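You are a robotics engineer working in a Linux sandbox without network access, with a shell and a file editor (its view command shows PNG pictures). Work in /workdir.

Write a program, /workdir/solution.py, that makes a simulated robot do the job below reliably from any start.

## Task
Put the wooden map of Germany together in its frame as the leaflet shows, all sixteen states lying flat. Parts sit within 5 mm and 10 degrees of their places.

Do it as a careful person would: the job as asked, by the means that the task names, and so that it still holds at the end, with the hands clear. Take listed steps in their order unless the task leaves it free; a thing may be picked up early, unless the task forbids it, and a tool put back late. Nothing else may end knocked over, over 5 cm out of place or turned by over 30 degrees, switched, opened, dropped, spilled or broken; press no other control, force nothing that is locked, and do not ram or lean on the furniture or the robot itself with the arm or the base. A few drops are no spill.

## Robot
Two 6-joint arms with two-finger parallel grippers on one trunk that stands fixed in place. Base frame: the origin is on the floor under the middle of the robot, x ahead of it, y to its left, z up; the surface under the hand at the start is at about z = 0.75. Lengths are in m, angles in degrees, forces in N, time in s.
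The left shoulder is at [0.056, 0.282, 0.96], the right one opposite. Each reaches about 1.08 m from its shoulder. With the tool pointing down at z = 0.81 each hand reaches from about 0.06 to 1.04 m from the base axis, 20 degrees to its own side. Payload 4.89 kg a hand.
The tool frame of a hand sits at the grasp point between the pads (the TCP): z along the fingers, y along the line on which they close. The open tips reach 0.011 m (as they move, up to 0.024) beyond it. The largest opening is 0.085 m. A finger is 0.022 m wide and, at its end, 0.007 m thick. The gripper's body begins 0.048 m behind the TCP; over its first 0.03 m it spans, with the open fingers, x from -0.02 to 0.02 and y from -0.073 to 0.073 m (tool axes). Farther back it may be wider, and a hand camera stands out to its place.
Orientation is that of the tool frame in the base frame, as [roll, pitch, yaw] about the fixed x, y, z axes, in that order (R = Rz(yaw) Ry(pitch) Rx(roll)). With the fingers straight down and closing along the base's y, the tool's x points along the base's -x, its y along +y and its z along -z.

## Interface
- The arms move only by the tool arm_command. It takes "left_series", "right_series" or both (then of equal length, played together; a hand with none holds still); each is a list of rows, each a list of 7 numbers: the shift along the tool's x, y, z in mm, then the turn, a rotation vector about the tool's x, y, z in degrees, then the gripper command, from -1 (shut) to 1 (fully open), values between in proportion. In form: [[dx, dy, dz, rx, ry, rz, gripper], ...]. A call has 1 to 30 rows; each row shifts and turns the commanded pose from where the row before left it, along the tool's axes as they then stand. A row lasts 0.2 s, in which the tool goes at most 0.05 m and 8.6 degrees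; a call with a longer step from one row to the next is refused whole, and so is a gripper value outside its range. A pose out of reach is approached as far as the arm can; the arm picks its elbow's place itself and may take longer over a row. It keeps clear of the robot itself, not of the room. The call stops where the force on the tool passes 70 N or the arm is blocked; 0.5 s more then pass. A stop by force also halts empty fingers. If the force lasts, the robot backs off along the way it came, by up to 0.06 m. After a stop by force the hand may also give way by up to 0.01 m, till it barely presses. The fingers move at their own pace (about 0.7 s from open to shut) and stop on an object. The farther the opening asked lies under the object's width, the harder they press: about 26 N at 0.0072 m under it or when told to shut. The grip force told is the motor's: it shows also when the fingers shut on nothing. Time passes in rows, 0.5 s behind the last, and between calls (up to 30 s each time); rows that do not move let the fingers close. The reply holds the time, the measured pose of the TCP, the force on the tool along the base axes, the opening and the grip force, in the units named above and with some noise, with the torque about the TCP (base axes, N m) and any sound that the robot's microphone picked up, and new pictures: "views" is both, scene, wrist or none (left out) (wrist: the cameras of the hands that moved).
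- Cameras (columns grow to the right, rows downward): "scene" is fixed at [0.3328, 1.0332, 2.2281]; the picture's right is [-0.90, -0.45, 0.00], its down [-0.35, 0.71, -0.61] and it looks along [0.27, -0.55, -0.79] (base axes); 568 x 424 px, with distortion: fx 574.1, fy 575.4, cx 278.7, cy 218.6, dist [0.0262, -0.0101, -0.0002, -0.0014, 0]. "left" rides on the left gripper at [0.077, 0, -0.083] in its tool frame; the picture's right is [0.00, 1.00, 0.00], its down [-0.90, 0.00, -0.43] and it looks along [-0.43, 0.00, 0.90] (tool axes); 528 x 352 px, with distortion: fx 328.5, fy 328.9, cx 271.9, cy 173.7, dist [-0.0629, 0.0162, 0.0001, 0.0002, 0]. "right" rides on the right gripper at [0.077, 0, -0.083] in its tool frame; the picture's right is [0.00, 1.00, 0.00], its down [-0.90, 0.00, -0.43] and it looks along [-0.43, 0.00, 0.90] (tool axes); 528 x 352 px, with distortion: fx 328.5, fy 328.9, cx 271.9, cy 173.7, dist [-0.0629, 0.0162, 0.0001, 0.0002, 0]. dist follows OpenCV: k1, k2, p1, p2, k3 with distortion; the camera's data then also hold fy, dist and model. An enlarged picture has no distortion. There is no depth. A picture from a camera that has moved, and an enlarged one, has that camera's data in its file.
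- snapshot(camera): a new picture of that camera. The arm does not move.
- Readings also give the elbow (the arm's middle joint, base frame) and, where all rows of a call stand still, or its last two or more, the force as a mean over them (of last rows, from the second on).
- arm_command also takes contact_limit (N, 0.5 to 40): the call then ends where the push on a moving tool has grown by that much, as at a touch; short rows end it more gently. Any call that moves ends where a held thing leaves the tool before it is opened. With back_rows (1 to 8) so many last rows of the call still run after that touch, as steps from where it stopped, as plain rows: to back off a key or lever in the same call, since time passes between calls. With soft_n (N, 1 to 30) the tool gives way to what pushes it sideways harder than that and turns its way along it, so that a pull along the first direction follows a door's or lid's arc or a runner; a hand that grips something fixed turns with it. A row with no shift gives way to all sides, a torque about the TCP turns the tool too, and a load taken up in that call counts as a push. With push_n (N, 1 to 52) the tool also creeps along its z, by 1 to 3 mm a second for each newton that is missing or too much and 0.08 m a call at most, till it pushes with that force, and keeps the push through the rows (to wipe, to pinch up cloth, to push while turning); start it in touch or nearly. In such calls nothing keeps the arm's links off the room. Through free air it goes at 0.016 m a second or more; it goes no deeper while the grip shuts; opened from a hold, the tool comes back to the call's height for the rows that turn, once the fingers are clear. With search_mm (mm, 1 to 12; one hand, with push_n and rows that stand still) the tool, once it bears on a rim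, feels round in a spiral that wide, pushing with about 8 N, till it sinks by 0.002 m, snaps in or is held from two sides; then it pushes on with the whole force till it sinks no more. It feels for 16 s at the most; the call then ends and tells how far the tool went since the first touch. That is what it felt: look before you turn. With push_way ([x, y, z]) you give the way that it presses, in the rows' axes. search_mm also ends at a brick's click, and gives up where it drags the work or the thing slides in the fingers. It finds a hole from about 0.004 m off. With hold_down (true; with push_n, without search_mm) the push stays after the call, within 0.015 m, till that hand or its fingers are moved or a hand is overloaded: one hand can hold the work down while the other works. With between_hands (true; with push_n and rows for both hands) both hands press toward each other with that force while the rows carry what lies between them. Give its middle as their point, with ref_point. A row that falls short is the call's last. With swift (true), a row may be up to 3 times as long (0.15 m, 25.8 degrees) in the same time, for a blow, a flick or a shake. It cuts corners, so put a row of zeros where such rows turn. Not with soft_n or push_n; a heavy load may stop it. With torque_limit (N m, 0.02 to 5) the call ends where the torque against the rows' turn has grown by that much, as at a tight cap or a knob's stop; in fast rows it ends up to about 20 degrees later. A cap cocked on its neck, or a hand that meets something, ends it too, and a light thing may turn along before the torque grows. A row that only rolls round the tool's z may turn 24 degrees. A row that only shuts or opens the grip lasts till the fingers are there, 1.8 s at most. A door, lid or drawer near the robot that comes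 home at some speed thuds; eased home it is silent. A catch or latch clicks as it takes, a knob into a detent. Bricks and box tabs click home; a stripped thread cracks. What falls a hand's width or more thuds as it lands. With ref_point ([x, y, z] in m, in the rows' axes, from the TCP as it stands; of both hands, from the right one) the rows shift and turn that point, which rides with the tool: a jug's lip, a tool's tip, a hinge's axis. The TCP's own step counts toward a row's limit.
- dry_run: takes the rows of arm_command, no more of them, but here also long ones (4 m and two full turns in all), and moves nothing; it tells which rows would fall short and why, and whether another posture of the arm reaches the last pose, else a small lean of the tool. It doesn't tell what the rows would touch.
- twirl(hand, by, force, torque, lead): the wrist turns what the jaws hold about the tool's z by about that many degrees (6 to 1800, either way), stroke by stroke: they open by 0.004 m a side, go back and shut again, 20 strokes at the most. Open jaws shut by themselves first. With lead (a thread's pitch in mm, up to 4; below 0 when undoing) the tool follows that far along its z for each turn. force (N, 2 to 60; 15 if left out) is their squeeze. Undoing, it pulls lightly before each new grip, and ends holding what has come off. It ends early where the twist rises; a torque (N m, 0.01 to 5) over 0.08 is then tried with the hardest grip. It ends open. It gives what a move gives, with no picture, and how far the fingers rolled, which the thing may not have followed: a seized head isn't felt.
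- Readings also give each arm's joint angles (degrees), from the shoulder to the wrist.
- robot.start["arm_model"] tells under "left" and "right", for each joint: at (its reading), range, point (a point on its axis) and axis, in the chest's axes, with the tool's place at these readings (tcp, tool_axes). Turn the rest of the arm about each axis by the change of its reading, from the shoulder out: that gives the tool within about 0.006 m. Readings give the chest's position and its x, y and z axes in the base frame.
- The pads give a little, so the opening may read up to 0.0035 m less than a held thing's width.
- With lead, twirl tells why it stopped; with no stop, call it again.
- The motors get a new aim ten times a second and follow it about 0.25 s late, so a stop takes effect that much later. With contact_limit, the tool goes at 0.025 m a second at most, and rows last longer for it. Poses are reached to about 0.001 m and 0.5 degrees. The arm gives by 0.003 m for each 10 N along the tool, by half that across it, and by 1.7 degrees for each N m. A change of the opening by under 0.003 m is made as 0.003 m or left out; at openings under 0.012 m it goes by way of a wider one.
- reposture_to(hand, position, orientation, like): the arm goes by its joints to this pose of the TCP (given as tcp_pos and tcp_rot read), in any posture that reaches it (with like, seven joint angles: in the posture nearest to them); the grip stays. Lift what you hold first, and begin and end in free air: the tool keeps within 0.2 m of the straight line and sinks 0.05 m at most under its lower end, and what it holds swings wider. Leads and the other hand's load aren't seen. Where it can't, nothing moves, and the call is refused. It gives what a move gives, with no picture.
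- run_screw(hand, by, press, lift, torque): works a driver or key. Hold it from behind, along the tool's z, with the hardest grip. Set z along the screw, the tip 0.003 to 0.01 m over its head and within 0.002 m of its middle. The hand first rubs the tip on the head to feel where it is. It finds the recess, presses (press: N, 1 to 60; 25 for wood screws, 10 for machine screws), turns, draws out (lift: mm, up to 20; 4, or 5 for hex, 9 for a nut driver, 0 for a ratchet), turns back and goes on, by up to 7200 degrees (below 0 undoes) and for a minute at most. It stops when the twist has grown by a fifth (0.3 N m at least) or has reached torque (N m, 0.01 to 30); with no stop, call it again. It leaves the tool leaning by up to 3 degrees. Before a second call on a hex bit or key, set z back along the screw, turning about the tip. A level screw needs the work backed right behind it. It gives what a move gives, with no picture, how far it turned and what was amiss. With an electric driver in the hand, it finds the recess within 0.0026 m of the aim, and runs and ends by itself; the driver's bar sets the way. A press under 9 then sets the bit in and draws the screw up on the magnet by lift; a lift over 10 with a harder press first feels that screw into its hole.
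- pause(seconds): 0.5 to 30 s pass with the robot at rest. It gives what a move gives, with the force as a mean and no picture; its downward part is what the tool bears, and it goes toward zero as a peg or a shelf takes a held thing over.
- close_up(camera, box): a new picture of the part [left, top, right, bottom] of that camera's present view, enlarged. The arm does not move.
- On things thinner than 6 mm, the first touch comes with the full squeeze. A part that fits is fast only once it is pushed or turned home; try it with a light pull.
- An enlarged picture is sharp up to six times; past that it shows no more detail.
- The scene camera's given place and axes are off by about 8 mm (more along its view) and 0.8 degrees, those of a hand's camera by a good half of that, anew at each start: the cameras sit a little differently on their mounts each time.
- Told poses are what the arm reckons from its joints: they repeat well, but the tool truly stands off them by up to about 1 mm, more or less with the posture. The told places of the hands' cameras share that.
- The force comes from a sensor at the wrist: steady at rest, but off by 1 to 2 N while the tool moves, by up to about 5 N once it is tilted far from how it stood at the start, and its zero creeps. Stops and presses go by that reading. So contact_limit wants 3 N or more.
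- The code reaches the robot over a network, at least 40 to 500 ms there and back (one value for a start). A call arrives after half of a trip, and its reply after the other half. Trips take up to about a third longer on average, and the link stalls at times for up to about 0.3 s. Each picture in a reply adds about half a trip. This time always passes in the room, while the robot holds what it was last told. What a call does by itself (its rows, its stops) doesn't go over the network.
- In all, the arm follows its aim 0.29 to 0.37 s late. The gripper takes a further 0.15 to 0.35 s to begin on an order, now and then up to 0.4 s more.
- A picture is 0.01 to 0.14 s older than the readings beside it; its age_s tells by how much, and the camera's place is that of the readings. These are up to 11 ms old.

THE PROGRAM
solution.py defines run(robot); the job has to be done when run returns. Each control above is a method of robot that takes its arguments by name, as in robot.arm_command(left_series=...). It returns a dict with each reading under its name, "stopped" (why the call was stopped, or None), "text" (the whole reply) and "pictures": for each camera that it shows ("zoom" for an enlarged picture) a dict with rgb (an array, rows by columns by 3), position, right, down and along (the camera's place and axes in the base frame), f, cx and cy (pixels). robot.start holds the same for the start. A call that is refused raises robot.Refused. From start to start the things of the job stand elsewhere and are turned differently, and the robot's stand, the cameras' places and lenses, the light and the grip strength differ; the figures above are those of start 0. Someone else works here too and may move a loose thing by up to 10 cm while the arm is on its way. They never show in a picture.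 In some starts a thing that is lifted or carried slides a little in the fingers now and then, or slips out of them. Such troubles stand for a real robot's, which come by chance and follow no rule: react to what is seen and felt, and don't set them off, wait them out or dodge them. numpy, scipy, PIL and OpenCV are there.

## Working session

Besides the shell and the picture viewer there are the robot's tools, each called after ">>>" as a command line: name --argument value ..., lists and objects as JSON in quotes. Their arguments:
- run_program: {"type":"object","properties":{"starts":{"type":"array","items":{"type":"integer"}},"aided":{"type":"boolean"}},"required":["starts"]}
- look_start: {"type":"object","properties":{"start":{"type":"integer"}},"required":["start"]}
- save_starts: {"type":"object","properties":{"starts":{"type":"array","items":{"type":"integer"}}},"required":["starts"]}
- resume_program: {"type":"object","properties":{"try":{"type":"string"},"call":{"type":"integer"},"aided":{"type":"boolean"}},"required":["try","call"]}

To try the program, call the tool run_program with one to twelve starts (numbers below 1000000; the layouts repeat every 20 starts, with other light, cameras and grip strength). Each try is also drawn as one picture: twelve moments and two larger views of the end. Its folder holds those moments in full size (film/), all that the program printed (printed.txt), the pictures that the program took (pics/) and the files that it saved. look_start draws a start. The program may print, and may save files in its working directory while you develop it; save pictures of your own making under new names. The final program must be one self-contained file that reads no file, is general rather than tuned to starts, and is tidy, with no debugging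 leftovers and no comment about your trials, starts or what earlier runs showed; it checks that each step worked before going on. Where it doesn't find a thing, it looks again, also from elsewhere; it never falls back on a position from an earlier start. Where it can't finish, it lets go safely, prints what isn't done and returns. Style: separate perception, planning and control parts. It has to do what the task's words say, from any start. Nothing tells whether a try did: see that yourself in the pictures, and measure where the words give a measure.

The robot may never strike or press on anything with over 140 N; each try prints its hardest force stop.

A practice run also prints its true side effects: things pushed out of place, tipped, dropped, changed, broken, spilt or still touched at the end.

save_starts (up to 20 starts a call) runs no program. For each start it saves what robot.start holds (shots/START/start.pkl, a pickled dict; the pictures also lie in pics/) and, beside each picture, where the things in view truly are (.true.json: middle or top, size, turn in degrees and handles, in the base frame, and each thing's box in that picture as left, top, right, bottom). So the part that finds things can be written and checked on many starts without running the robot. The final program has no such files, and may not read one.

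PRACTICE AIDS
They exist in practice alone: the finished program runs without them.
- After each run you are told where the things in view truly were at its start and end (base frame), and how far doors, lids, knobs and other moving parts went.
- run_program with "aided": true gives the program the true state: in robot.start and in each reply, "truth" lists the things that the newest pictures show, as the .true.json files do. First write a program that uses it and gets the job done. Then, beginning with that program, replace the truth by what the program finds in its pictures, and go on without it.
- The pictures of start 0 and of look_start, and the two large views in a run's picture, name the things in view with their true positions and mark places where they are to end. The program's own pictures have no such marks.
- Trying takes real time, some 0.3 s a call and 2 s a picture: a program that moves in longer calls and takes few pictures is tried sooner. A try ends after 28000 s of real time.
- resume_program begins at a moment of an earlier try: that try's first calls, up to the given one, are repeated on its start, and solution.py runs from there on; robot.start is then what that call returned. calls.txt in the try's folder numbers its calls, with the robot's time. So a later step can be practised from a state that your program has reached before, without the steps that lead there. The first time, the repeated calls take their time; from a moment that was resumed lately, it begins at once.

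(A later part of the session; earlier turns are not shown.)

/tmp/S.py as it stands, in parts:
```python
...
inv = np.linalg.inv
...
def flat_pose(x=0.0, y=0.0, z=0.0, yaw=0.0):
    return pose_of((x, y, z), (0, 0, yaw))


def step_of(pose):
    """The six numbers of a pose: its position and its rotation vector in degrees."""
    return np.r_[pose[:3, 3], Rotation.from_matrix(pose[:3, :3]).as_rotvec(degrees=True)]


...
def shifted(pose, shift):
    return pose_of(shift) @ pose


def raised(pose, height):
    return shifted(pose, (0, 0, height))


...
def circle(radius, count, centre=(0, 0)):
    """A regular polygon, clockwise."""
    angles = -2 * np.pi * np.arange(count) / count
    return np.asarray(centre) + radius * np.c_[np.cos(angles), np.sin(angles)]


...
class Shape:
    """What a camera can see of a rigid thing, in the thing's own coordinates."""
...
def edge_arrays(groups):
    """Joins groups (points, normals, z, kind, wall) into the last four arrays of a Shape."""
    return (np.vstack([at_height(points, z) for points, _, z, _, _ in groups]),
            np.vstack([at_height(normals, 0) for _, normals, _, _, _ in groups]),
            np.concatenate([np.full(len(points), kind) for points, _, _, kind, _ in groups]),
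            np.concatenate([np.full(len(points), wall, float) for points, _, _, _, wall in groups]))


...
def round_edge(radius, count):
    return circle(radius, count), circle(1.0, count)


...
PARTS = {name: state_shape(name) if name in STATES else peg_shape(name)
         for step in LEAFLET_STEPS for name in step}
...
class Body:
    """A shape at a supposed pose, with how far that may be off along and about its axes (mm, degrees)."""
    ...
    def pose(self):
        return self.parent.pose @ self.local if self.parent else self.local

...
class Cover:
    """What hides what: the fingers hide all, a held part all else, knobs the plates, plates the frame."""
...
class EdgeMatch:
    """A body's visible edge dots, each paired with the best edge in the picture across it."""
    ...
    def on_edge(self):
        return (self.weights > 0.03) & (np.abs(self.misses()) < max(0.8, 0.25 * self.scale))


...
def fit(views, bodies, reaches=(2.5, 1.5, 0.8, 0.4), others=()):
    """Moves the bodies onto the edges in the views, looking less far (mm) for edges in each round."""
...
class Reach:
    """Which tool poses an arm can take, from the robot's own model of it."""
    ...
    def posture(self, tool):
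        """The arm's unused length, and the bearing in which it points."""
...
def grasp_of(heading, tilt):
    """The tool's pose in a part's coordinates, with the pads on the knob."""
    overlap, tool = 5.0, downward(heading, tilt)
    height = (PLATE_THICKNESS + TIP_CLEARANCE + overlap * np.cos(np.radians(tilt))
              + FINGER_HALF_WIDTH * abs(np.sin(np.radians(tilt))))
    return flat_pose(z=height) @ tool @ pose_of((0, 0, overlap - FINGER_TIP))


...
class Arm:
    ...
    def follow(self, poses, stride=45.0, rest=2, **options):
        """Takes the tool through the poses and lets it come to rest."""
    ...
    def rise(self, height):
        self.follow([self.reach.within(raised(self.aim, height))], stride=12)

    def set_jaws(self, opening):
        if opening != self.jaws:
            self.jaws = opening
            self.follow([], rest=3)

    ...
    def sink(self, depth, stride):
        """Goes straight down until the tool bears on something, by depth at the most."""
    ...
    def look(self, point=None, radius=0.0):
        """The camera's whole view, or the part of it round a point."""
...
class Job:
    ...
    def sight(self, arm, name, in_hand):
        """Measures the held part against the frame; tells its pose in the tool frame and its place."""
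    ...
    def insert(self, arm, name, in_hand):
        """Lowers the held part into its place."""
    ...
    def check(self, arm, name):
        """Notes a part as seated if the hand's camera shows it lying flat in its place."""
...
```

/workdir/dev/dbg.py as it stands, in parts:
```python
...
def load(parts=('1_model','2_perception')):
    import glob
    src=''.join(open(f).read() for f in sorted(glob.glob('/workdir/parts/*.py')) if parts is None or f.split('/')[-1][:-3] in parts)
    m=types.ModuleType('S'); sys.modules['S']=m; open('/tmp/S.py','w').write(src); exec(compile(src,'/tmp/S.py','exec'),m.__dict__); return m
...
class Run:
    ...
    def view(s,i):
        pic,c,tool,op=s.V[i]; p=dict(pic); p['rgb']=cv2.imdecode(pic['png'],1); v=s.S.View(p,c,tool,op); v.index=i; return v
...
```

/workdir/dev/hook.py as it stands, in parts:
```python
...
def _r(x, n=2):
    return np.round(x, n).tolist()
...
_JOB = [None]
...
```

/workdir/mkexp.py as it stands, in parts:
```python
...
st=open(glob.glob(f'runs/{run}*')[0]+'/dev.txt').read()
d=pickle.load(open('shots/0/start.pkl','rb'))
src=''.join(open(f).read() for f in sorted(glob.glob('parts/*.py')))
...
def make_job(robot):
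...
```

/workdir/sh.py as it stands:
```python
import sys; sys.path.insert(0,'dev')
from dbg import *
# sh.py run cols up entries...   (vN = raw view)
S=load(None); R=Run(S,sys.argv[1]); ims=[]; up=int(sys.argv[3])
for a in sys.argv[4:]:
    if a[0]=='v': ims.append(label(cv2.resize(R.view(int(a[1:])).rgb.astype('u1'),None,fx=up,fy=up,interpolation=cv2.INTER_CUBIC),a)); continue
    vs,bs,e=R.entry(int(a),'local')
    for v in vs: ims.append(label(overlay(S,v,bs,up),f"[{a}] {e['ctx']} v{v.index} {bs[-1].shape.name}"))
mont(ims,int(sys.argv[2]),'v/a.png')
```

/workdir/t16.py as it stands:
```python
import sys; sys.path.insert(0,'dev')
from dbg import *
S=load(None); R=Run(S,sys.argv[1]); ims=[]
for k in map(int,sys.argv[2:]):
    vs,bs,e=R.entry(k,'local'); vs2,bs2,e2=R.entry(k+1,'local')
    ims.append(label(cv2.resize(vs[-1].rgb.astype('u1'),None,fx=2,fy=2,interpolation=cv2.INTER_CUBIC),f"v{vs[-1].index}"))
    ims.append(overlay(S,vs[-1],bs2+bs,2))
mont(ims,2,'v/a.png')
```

```bash
cd /workdir && cat runs/010_start110/dev.txt | cut -c1-200; python3 t16.py 010_start110 2 4 6
```

```text
  [0] held v0 Berlin sup 1.00/119 slid [0.14, 0.04, -0.14] [-0.2, 0.1, 0.1] off [0.7, 0.2, 10.5, -1.1, 1.0, 90.1]
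     [1] register v0 frame 1.00/92 [-0.0, -0.2, -0.2, -0.0, -0.0, -0.0] nb 1.0 1.0 0.9 1.0 0.9 1.0 1.0
  !! follow: stopped in row 9 (left hand): the force on the tool changed by as much as was asked; the commanded pose now lies on the row's line, as far along as th t=592.2 at [816.0, -119.0, 800.0] op
      sink 13.0 went [0.2, -0.1, -6.1] left 6.9 F [-0.8, 0.5, -0.3] op 12.0
  [2] held v2 Berlin sup 0.86/120 slid [-0.41, -0.1, 0.02] [-0.0, -0.2, 0.0] off [0.9, 1.1, 4.6, -1.0, 0.9, 90.1]
     [3] register v2 frame 1.00/84 [0.1, 0.2, -0.2, 0.0, 0.0, 0.0] nb 1.0 1.0 0.9 1.0 1.0 1.0 1.0
  [4] held v4 Berlin sup 0.77/86 slid [-7.55, 0.08, 0.01] [-0.1, -25.3, 0.0] off [0.7, 8.3, 5.3, 18.8, -18.8, 88.9]
     [5] register v4 frame 0.99/85 [-0.1, -0.2, 0.2, -0.0, 0.0, -0.0] nb 1.0 1.0 0.9 1.0 0.8 1.0 1.0
  [6] held v6 Berlin sup 0.85/85 slid [-7.64, 0.19, -0.12] [-0.0, -24.5, -0.0] off [0.8, 8.6, 1.9, 18.3, -18.4, 89.0]
     [7] register v6 frame 1.00/84 [0.1, 0.1, 0.0, 0.0, -0.0, -0.0] nb 1.0 1.0 0.9 1.0 1.0 1.0
  [8] held v8 Berlin sup 0.84/83 slid [-7.56, 0.3, -0.11] [-0.1, -24.6, -0.0] off [0.8, 8.7, 1.8, 18.6, -18.6, 89.0]
     [9] register v8 frame 1.00/83 [-0.2, -0.0, -0.1, -0.0, 0.0, -0.0] nb 1.0 1.0 0.8 1.0 1.0 1.0
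```

View /workdir/v/a.png

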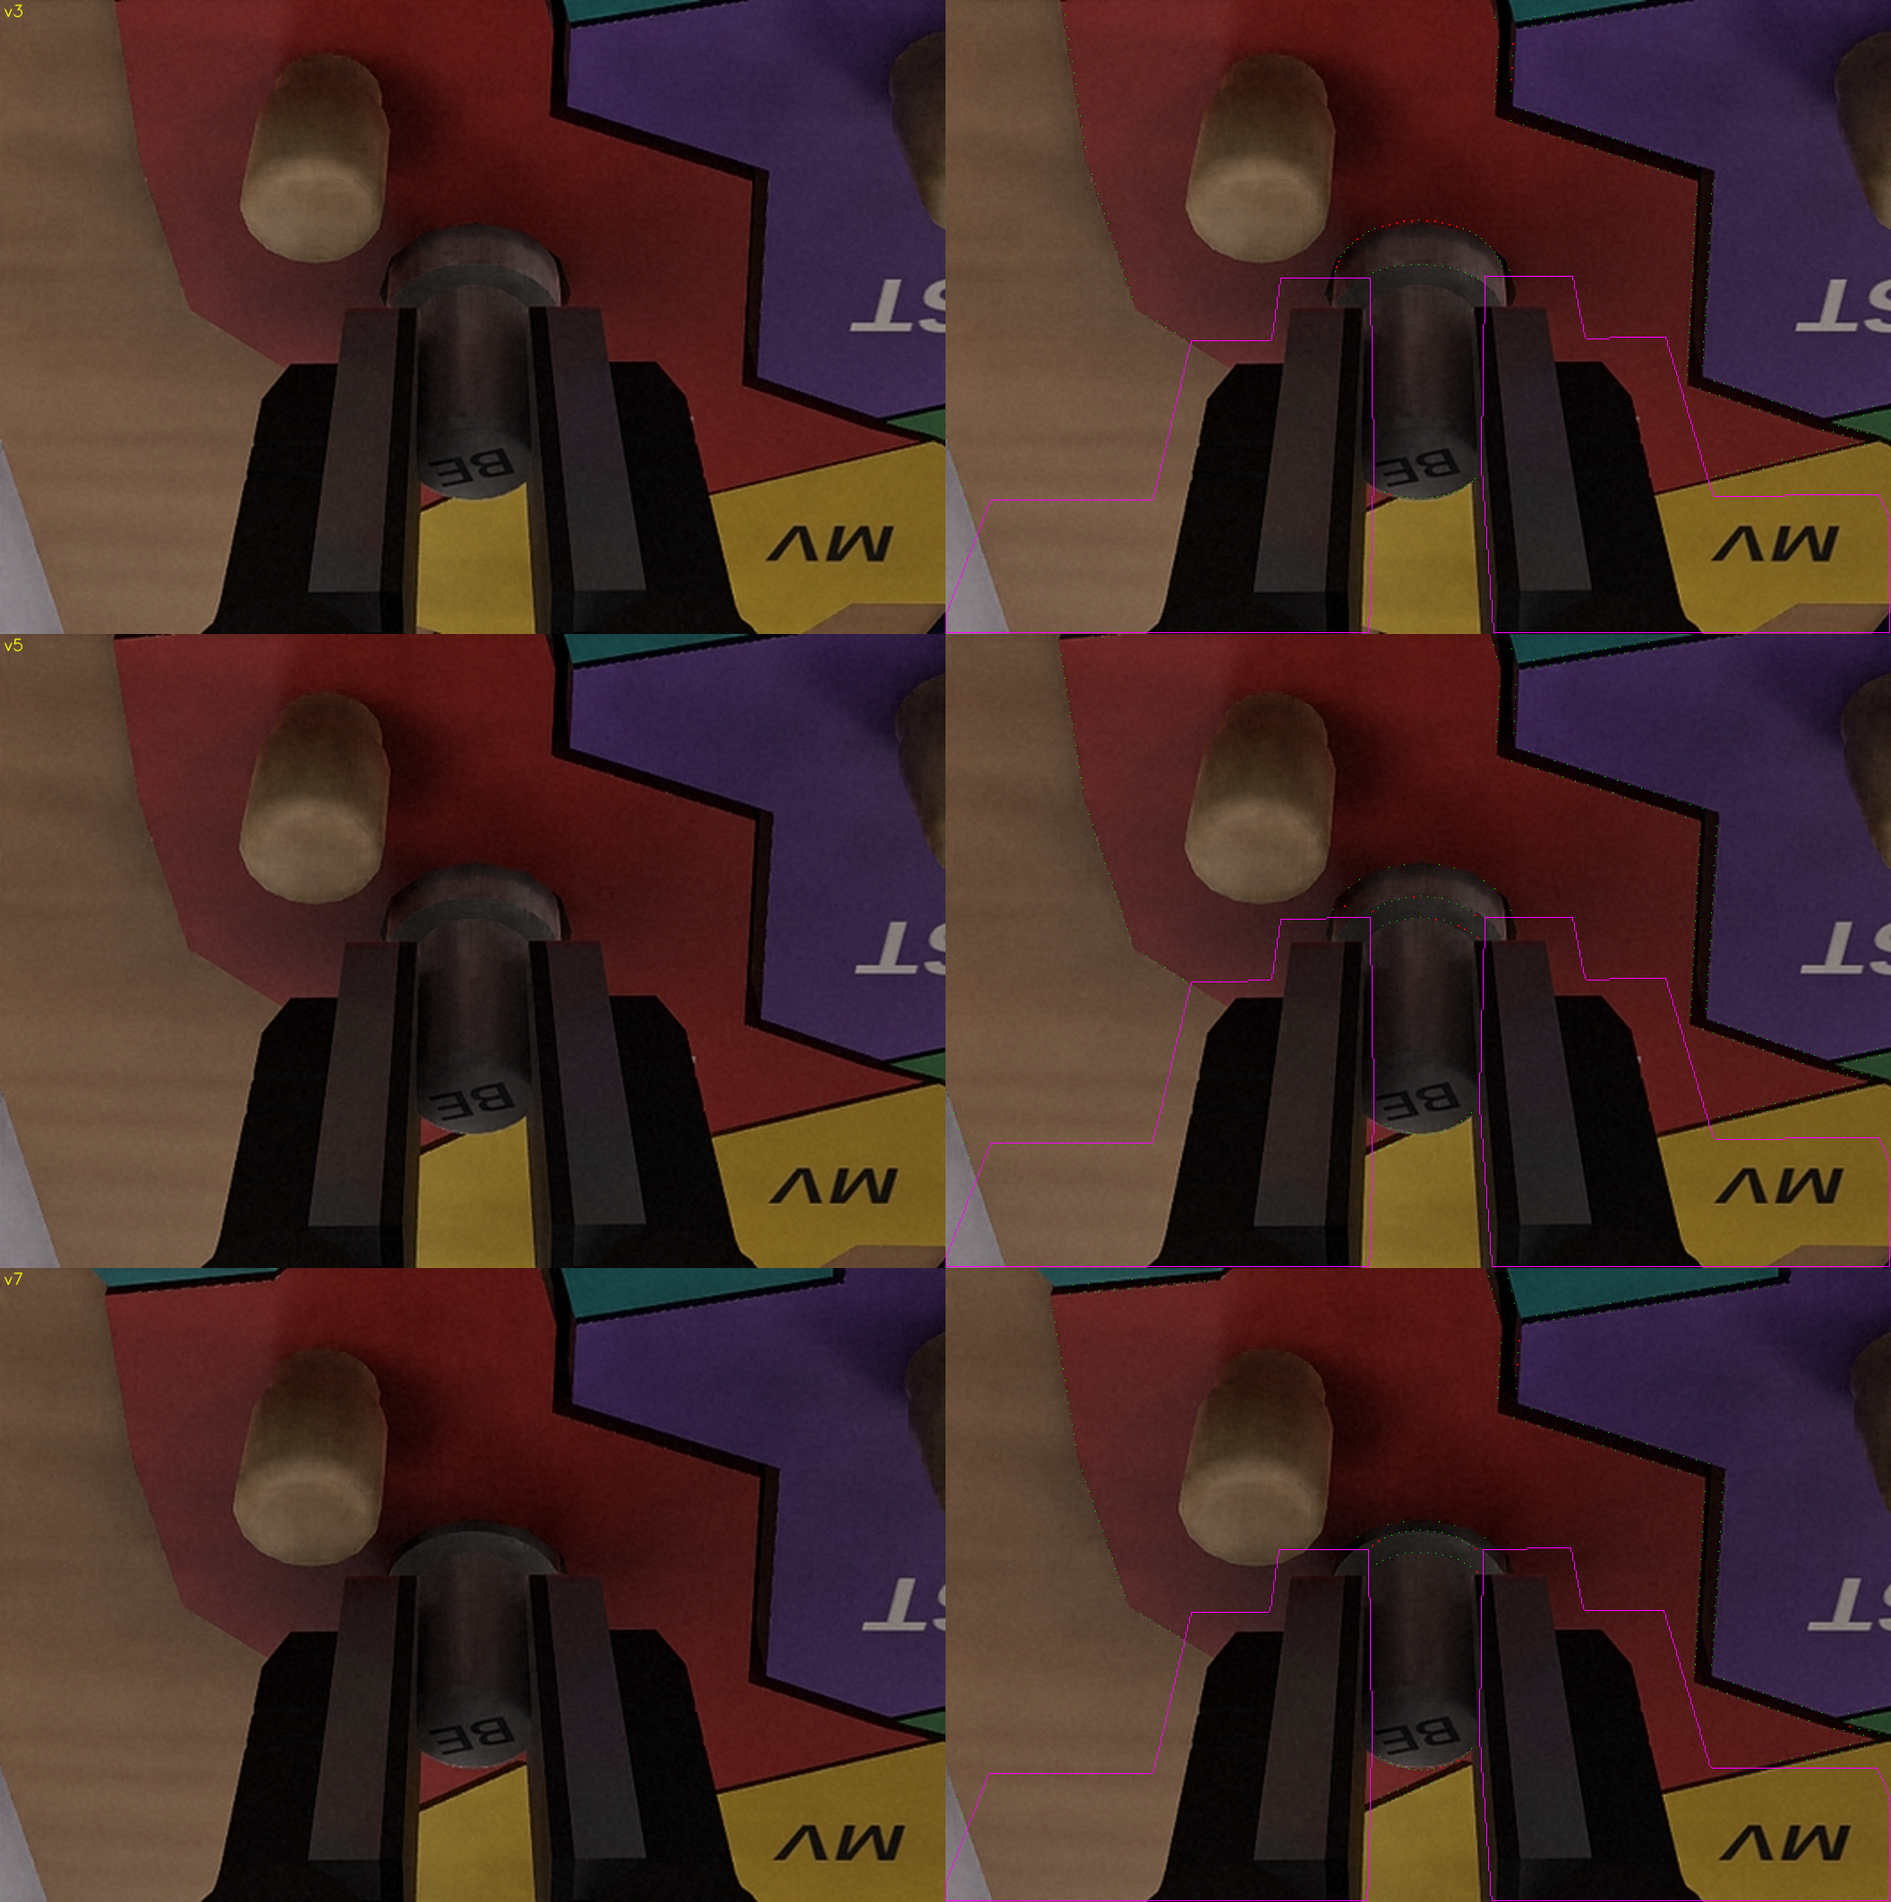

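```bash
cd /workdir && cat > e1.py <<'E'
def run(robot):
    job=make_job(robot); _JOB[0]=job; arm=job.left; name="Berlin"
    in_hand=inv(_TOOL)@_BODY
    in_hand,place=job.sight(arm,name,in_hand)
    def where(): return _r(step_of(inv(place)@arm.pose@in_hand),2)
    print("start",where(),_r(arm.force))
    top=arm.aim
    for i in range(1,13):
        arm.follow([raised(top,-i)],rest=3); print(i,where(),_r(arm.force,1))
    for i in range(11,-1,-1):
        arm.follow([raised(top,-i)],rest=3); print(i,where(),_r(arm.force,1))
    job.sight(arm,name,in_hand)
    arm.sink(13,1.0); print(where())
    arm.set_jaws(21); arm.look(place[:3,3],32); arm.rise(30); arm.look(place[:3,3],32)
    job.check(arm,name)
E
python3 mkexp.py 009_start110 104 e1.py
```

```text
(no output)
```

>>> resume_program --try "009_start110" --call 294

```text
start 110: the program ran to its end; ended at 642 s after 37 calls; force stops 0; side effects: none; picture: runs/011_start110/film.png
truly, at the start (base frame, m): map frame middle [0.762, -0.047, 0.757], turned -88.0 degrees; bavaria piece middle [0.676, 0.203, 0.766], turned -21.0 degrees; lower saxony piece middle [0.673, -0.273, 0.766], turned -157.0 degrees; north rhine-westphalia piece middle [0.837, -0.455, 0.766], turned -14.0 degrees; baden-wuerttemberg piece middle [0.893, 0.192, 0.766], turned -159.0 degrees; brandenburg piece middle [0.671, 0.344, 0.766], turned -154.0 degrees; mecklenburg piece middle [0.654, -0.429, 0.766], turned -95.0 degrees; saxony-anhalt piece middle [1.022, -0.412, 0.762], turned -17.0 degrees; hesse piece middle [0.887, 0.461, 0.762], turned -113.0 degrees; rhineland-palatinate piece middle [0.773, 0.348, 0.766], turned -32.0 degrees; saxony piece middle [0.64, -0.541, 0.762], turned -176.0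 degrees; thuringia piece middle [0.837, -0.339, 0.766], turned 167.0 degrees; schleswig-holstein piece middle [0.848, 0.274, 0.766], turned -113.0 degrees; saarland piece middle [0.785, 0.241, 0.766], turned -72.0 degrees; hamburg peg middle [0.902, -0.354, 0.766], turned -149.0 degrees; bremen peg middle [0.762, -0.334, 0.766], turned -108.0 degrees
truly, at the end (base frame, m): map frame middle [0.762, -0.047, 0.757], turned -88.0 degrees; bavaria piece middle [0.676, -0.073, 0.77], turned -88.0 degrees; lower saxony piece middle [0.821, -0.013, 0.77], turned -88.0 degrees; north rhine-westphalia piece middle [0.772, 0.022, 0.77], turned -89.0 degrees; brandenburg piece middle [0.817, -0.11, 0.77], turned -88.0 degrees; mecklenburg piece middle [0.873, -0.095, 0.77], turned -88.0 degrees; saxony-anhalt piece middle [0.798, -0.08, 0.77], turned -88.0 degrees; hesse piece middle [0.738, -0.012, 0.77], turned -88.0 degrees; rhineland-palatinate piece middle [0.714, 0.03, 0.77], turned -89.0 degrees; saxony piece middle [0.757, -0.123, 0.77], turned -88.0 degrees; thuringia piece middle [0.756, -0.067, 0.77], turned -89.0 degrees; schleswig-holstein piece middle [0.881, -0.028, 0.77], turned -88.0 degrees; saarland piece middle [0.691, 0.04, 0.77], turned -88.0 degrees; bremen peg middle [0.762, -0.334, 0.766], turned -108.0 degrees; berlin peg middle [0.82, -0.12, 0.771], turned -70.0 degrees; white map tray middle [0.768, -0.352, 0.754], turned -90.0 degrees
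start [-0.09, -0.04, 10.65, -0.1, 1.32, 0.0] [-0.2, 0.6, 0.1]
1 [0.11, -0.04, 9.65, -0.1, 1.32, 0.0] [-0.5, 1.1, -0.4]
2 [0.11, -0.04, 8.75, -0.1, 1.32, 0.0] [-0.9, 0.9, 0.2]
3 [0.11, -0.04, 6.95, -0.1, 1.32, 0.0] [-0.3, 0.6, 0.4]
4 [0.42, 0.35, 6.35, -0.1, 1.32, 0.0] [-0.5, 0.2, 1.1]
5 [0.32, 0.35, 6.15, -0.1, 1.32, 0.0] [-0.3, 0.7, 2.6]
6 [0.08, -0.04, 5.36, -0.09, 1.22, 0.0] [-0.5, 0.6, 3.8]
7 [0.07, -0.14, 5.06, -0.09, 1.22, 0.0] [-0.5, 0.7, 4.3]
8 [0.17, -0.14, 4.56, -0.09, 1.22, 0.0] [-0.6, 0.8, 5.1]
9 [0.17, -0.14, 4.16, -0.09, 1.22, 0.0] [-0.8, 1.2, 6.1]
10 [0.38, 0.05, 3.56, -0.09, 1.22, 0.0] [-1.5, 1.3, 7.1]
11 [0.37, -0.25, 2.96, -0.09, 1.22, 0.0] [-1.9, 1.4, 7.5]
12 [0.28, -0.05, 1.46, -0.09, 1.22, 0.0] [-1.8, 1.5, 6.9]
11 [0.28, -0.05, 1.46, -0.09, 1.22, 0.0] [-0.9, 0.9, 4.6]
10 [0.28, -0.05, 1.46, -0.09, 1.22, 0.0] [-0.3, 0.5, 2.6]
9 [0.21, -0.05, 1.45, -0.1, 1.32, 0.0] [-0.3, 0.3, 0.2]
8 [0.41, -0.25, 2.35, -0.1, 1.32, 0.0] [-0.3, 0.4, -0.6]
7 [0.41, -0.15, 3.35, -0.1, 1.32, 0.0] [-0.5, 0.8, -0.4]
6 [0.51, -0.25, 4.25, -0.1, 1.32, 0.0] [-0.3, 0.5, -0.6]
5 [0.41, -0.25, 5.05, -0.1, 1.32, 0.0] [-0.3, 0.8, -0.7]
4 [0.31, -0.25, 6.25, -0.1, 1.32, 0.0] [-1.0, 0.7, -0.9]
3 [0.31, -0.25, 7.05, -0.1, 1.32, 0.0] [-1.1, 0.9, -0.8]
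2 [0.31, -0.15, 8.15, -0.1, 1.32, 0.0] [-1.2, 0.7, -0.6]
1 [0.22, 0.05, 9.45, -0.1, 1.32, 0.0] [-0.6, 1.1, -0.3]
0 [0.31, -0.15, 10.55, -0.1, 1.32, 0.0] [-0.4, 1.0, -0.3]
[0.81, -0.16, 1.35, -0.1, 1.32, 0.0]
robot time 641, real 119, cpu 2, pictures 8
```

```bash
cd /workdir && cat runs/011_start110/dev.txt | cut -c1-200; python3 sh.py 011 2 2 v1 v3 v4 v5
```

```text
  [0] held v0 Berlin sup 1.00/119 slid [0.14, 0.04, -0.15] [-0.2, 0.0, 0.1] off [0.7, 0.2, 10.5, -1.1, 1.0, 90.1]
     [1] register v0 frame 1.00/90 [-0.0, -0.2, -0.1, -0.0, 0.0, 0.0] nb 1.0 1.0 0.9 1.0 0.8 1.0 1.0
  [2] held v2 Berlin sup 0.85/85 slid [-7.6, 0.1, -0.09] [0.2, -24.9, -0.0] off [0.7, 8.3, 12.1, 18.3, -18.7, 88.9]
     [3] register v2 frame 0.87/110 [-0.1, -0.0, 0.0, 0.0, 0.0, -0.0] nb 1.0 0.6 0.9 0.8 1.0 1.0 1.0
  !! follow: stopped in row 13 (left hand): the force on the tool changed by as much as was asked; the commanded pose now lies on the row's line, as far along as t t=636.7 at [817.0, -119.0, 796.0] op
      sink 13.0 went [0.5, 0.0, -9.2] left 3.8 F [-0.6, 1.2, 0.6] op 12.0
     [4] register v6 frame 1.00/109 [0.1, 0.2, -0.0, -0.0, 0.0, -0.0] nb 1.0 1.0 0.9 0.9 1.0 0.9 1.0 1.0 1.0
  [5] check v6 Berlin sup 0.96/166 off [0.9, 0.6, 1.7, -1.5, -0.3, 0.0]
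```

View /workdir/v/a.png

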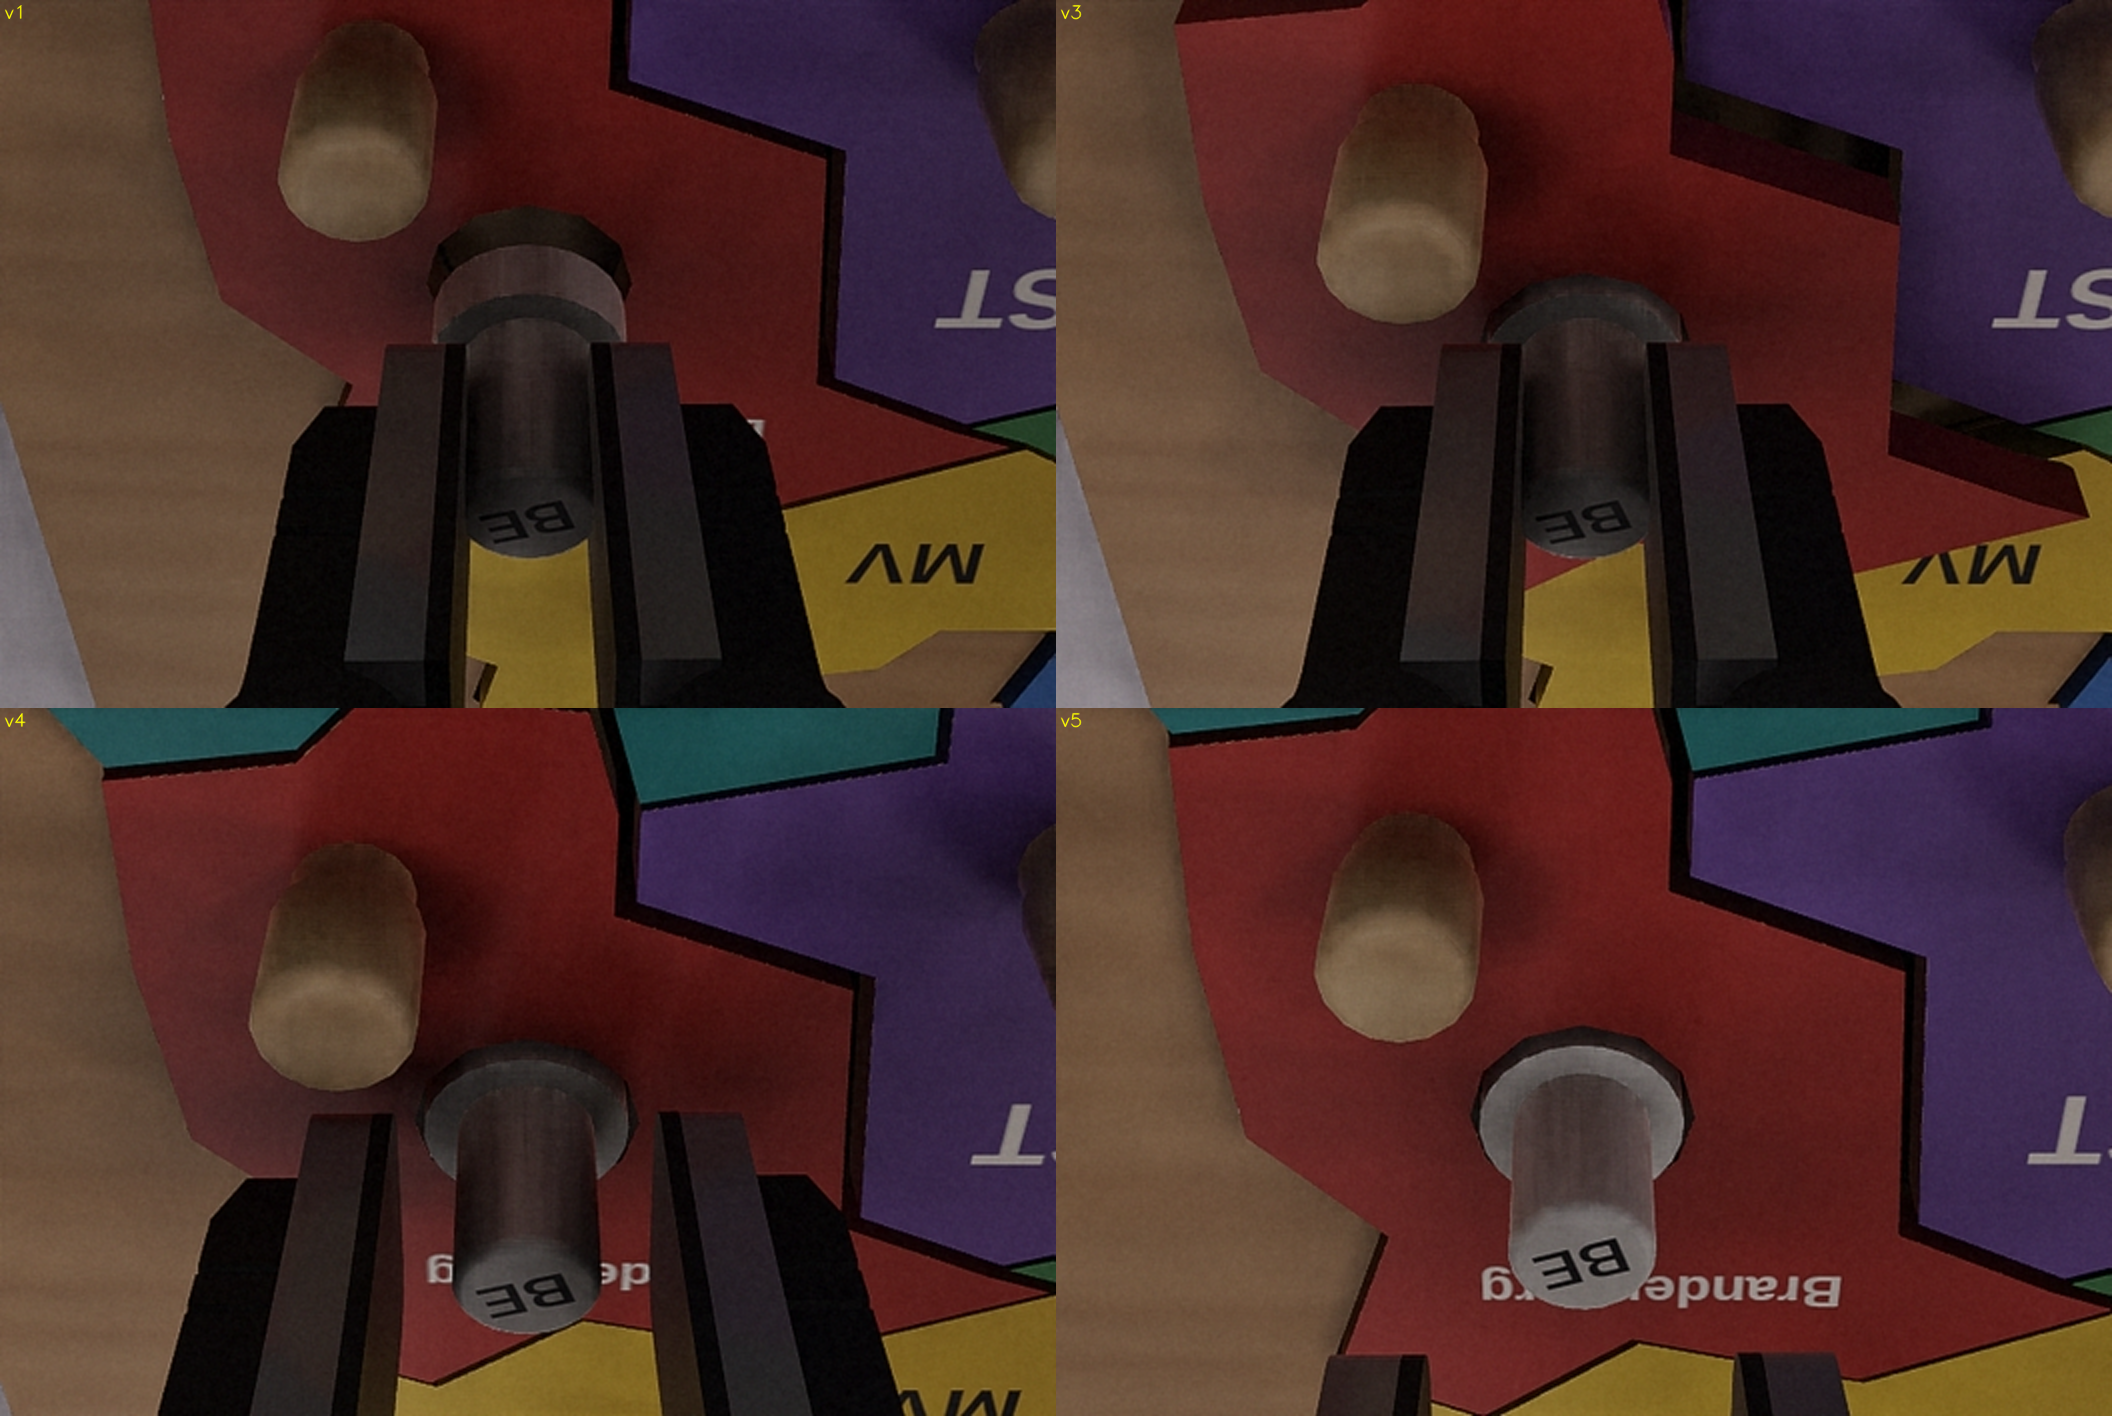

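```bash
cd /workdir && cat > t17.py <<'E'
import sys; sys.path.insert(0,'dev')
from dbg import *
S=load(None)
K=S.Shape("knob",S.circle(6,12),[],S.PART_HEIGHT,np.array(S.KNOB_COLOUR,float),*S.edge_arrays([(*S.round_edge(5.9,48),S.PART_HEIGHT-1.8,S.KNOB,-15)]))
def ev(view,pose):
    k=S.Body(K,pose,(1.5,1.5,.1,.1,.1,.1))
    S.fit([view],[k],reaches=(1.5,0.8))
    m=S.EdgeMatch(view,k,S.Cover(view,[k]),0.5)
    return (m.weights*m.on_edge()).mean() if len(m.weights) else -1, len(m.weights)
import collections
res=collections.defaultdict(list); neg=[]
for s in (101,102,109,110,112,116):
    R=Run(S,f'009_start{s}')
    for i,e in enumerate(R.L):
        if e['ctx'] in('lying','check'):
            b=e['bodies'][-1]; n=b['name']
            if S.PARTS[n].is_small or b['support']<0.7: continue
            v=R.view(e['views'][-1]); x,c=ev(v,b['pose'])
            res[(n[:8],e['ctx'])].append(round(x,2))
            neg.append(round(ev(v,S.shifted(b['pose'],(14,3,0)))[0],2))
for k,v in sorted(res.items()): print(k,sorted(map(float,v)))
print(np.percentile(neg,[10,50,75,90,100]))
d=pickle.load(open('shots/0/start.pkl','rb')); r=S.Reach(d,'right')
for tilt in (0,-12,-24,-30,-36,-42):
    print(tilt,[ (x) for x in range(900,1300) if r.posture(S.flat_pose(x,-296,750)@S.grasp_of(0,tilt))[0]>4][-1])
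E
python3 t17.py; grep -h -A3 "Saxony-Anhalt\|^calib" runs/009_start109/dev.txt | cut -c1-200 | head -30
```

```text
('Baden-Wu', 'check') [0.28999999165534973, 0.33000001311302185, 0.36000001430511475, 0.4300000071525574, 0.4699999988079071, 0.550000011920929]
('Baden-Wu', 'lying') [0.4000000059604645, 0.4300000071525574, 0.5400000214576721, 0.5799999833106995, 0.5799999833106995, 0.6399999856948853]
('Bavaria', 'check') [0.5799999833106995, 0.5799999833106995, 0.6000000238418579, 0.6000000238418579, 0.6299999952316284, 0.6600000262260437]
('Bavaria', 'lying') [0.5699999928474426, 0.5799999833106995, 0.5799999833106995, 0.6200000047683716, 0.6299999952316284, 0.6700000166893005]
('Brandenb', 'check') [0.4699999988079071, 0.6299999952316284, 0.6399999856948853, 0.6800000071525574, 0.6899999976158142, 0.7200000286102295]
('Brandenb', 'lying') [0.49000000953674316, 0.5600000023841858, 0.6100000143051147, 0.6700000166893005, 0.699999988079071, 0.7099999785423279]
('Hesse', 'check') [0.25999999046325684, 0.2800000011920929, 0.28999999165534973, 0.3499999940395355, 0.3499999940395355, 0.4000000059604645]
('Hesse', 'lying') [0.1599999964237213, 0.28999999165534973, 0.33000001311302185, 0.3499999940395355, 0.41999998688697815, 0.5199999809265137]
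('Lower Sa', 'check') [0.6200000047683716, 0.6499999761581421, 0.6899999976158142, 0.699999988079071, 0.699999988079071, 0.7400000095367432]
('Lower Sa', 'lying') [0.5, 0.6100000143051147, 0.6100000143051147, 0.6200000047683716, 0.6499999761581421, 0.6499999761581421]
('Mecklenb', 'check') [0.27000001072883606, 0.33000001311302185, 0.36000001430511475, 0.38999998569488525, 0.4399999976158142, 0.4699999988079071]
('Mecklenb', 'lying') [0.4399999976158142, 0.5, 0.5099999904632568, 0.5199999809265137, 0.5199999809265137, 0.5799999833106995]
('North Rh', 'check') [0.5400000214576721, 0.5799999833106995, 0.5799999833106995, 0.6100000143051147, 0.6499999761581421, 0.6800000071525574]
('North Rh', 'lying') [0.5400000214576721, 0.5799999833106995, 0.5799999833106995, 0.6200000047683716, 0.6299999952316284, 0.6299999952316284, 0.6700000166893005]
('Rhinelan', 'check') [0.6700000166893005, 0.6800000071525574, 0.699999988079071, 0.7400000095367432, 0.7799999713897705]
('Rhinelan', 'lying') [0.009999999776482582, 0.029999999329447746, 0.029999999329447746, 0.03999999910593033, 0.05000000074505806, 0.05000000074505806, 0.05999999865889549, 0.05999999865889549, 0.1899999976158142, 0.27000001072883606, 0.6800000071525574, 0.699999988079071, 0.7099999785423279, 0.7200000286102295, 0.7200000286102295, 0.7300000190734863, 0.7300000190734863, 0.7400000095367432]
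('Saxony', 'check') [0.6899999976158142, 0.7200000286102295, 0.7300000190734863, 0.7300000190734863, 0.7599999904632568, 0.7799999713897705]
('Saxony', 'lying') [0.6899999976158142, 0.6899999976158142, 0.699999988079071, 0.7300000190734863, 0.75, 0.7799999713897705]
('Saxony-A', 'check') [0.33000001311302185, 0.47999998927116394, 0.6200000047683716, 0.6700000166893005, 0.7599999904632568]
('Saxony-A', 'lying') [0.44999998807907104, 0.5400000214576721, 0.5699999928474426, 0.6299999952316284, 0.6499999761581421, 0.7200000286102295, 0.7200000286102295]
('Schleswi', 'check') [0.25999999046325684, 0.27000001072883606, 0.3100000023841858, 0.3499999940395355, 0.7200000286102295, 0.7400000095367432]
('Schleswi', 'lying') [0.6600000262260437, 0.6700000166893005, 0.6800000071525574, 0.6899999976158142, 0.7200000286102295, 0.7599999904632568]
('Thuringi', 'check') [0.3400000035762787, 0.3400000035762787, 0.3499999940395355, 0.36000001430511475, 0.4000000059604645, 0.4000000059604645]
('Thuringi', 'lying') [0.3700000047683716, 0.38999998569488525, 0.41999998688697815, 0.4300000071525574, 0.47999998927116394, 0.550000011920929]
[0.     0.05   0.1025 0.195  0.38  ]
0 971
-12 1025
-24 1072
-30 1091
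-36 1108
-42 1121
calib left [1.25, 1.24, -9.72, 0.28, 0.07, -0.0] frame [766.93, -96.98, 762.29, 0.0, 0.0, -86.67]
  [0] lying v6 Thuringia sup 0.42/65 cred 0.42 at [881.0, 159.3, 751.9] -132.2 lean 0.2 moved [0.7, -0.4, -0.8]
  [1] lying v7 Saarland sup 0.78/103 cred 0.78 at [786.0, 191.6, 754.0] -71.9 lean 0.0 moved [-0.2, -0.0, 0.2]
  [2] lying v8 Hamburg sup 0.63/115 cred 0.63 at [664.5, 256.3, 754.0] -0.0 lean 0.0 moved [-0.3, -0.1, 1.2]
--
calib right [-0.78, -2.28, 1.47, 0.17, 0.1, 0.23] frame [766.36, -98.32, 763.07, 0.01, 0.01, -86.64]
  [5] lying v17 Hamburg sup 0.99/117 cred 0.99 at [734.7, -461.2, 754.0] 0.0 lean 0.0 moved [-0.8, 0.4, 1.3]
  [6] lying v18 Bremen sup 0.98/118 cred 0.98 at [784.8, -480.2, 754.0] -0.0 lean 0.0 moved [-1.0, 0.4, 1.1]
recognise right v16 missing ['North Rh', 'Saxony-A', 'Baden-Wu'] t=70.2
--
== Saxony-Anhalt right cost 7.3 tilt 18 heading -15->163 direct True t=160.1 cpu=9
  [14] lying v31 Saxony-Anh sup 0.96/157 cred 0.96 at [1022.1, -340.8, 750.6] 94.7 lean 0.2 moved [0.6, 1.0, -0.7]
      sink 20.0 went [-0.1, -0.4, -20.0] left -0.0 F [-0.5, 0.3, 1.2] op 26.4
  !! take: the fingers missed the knob t=174.4
```

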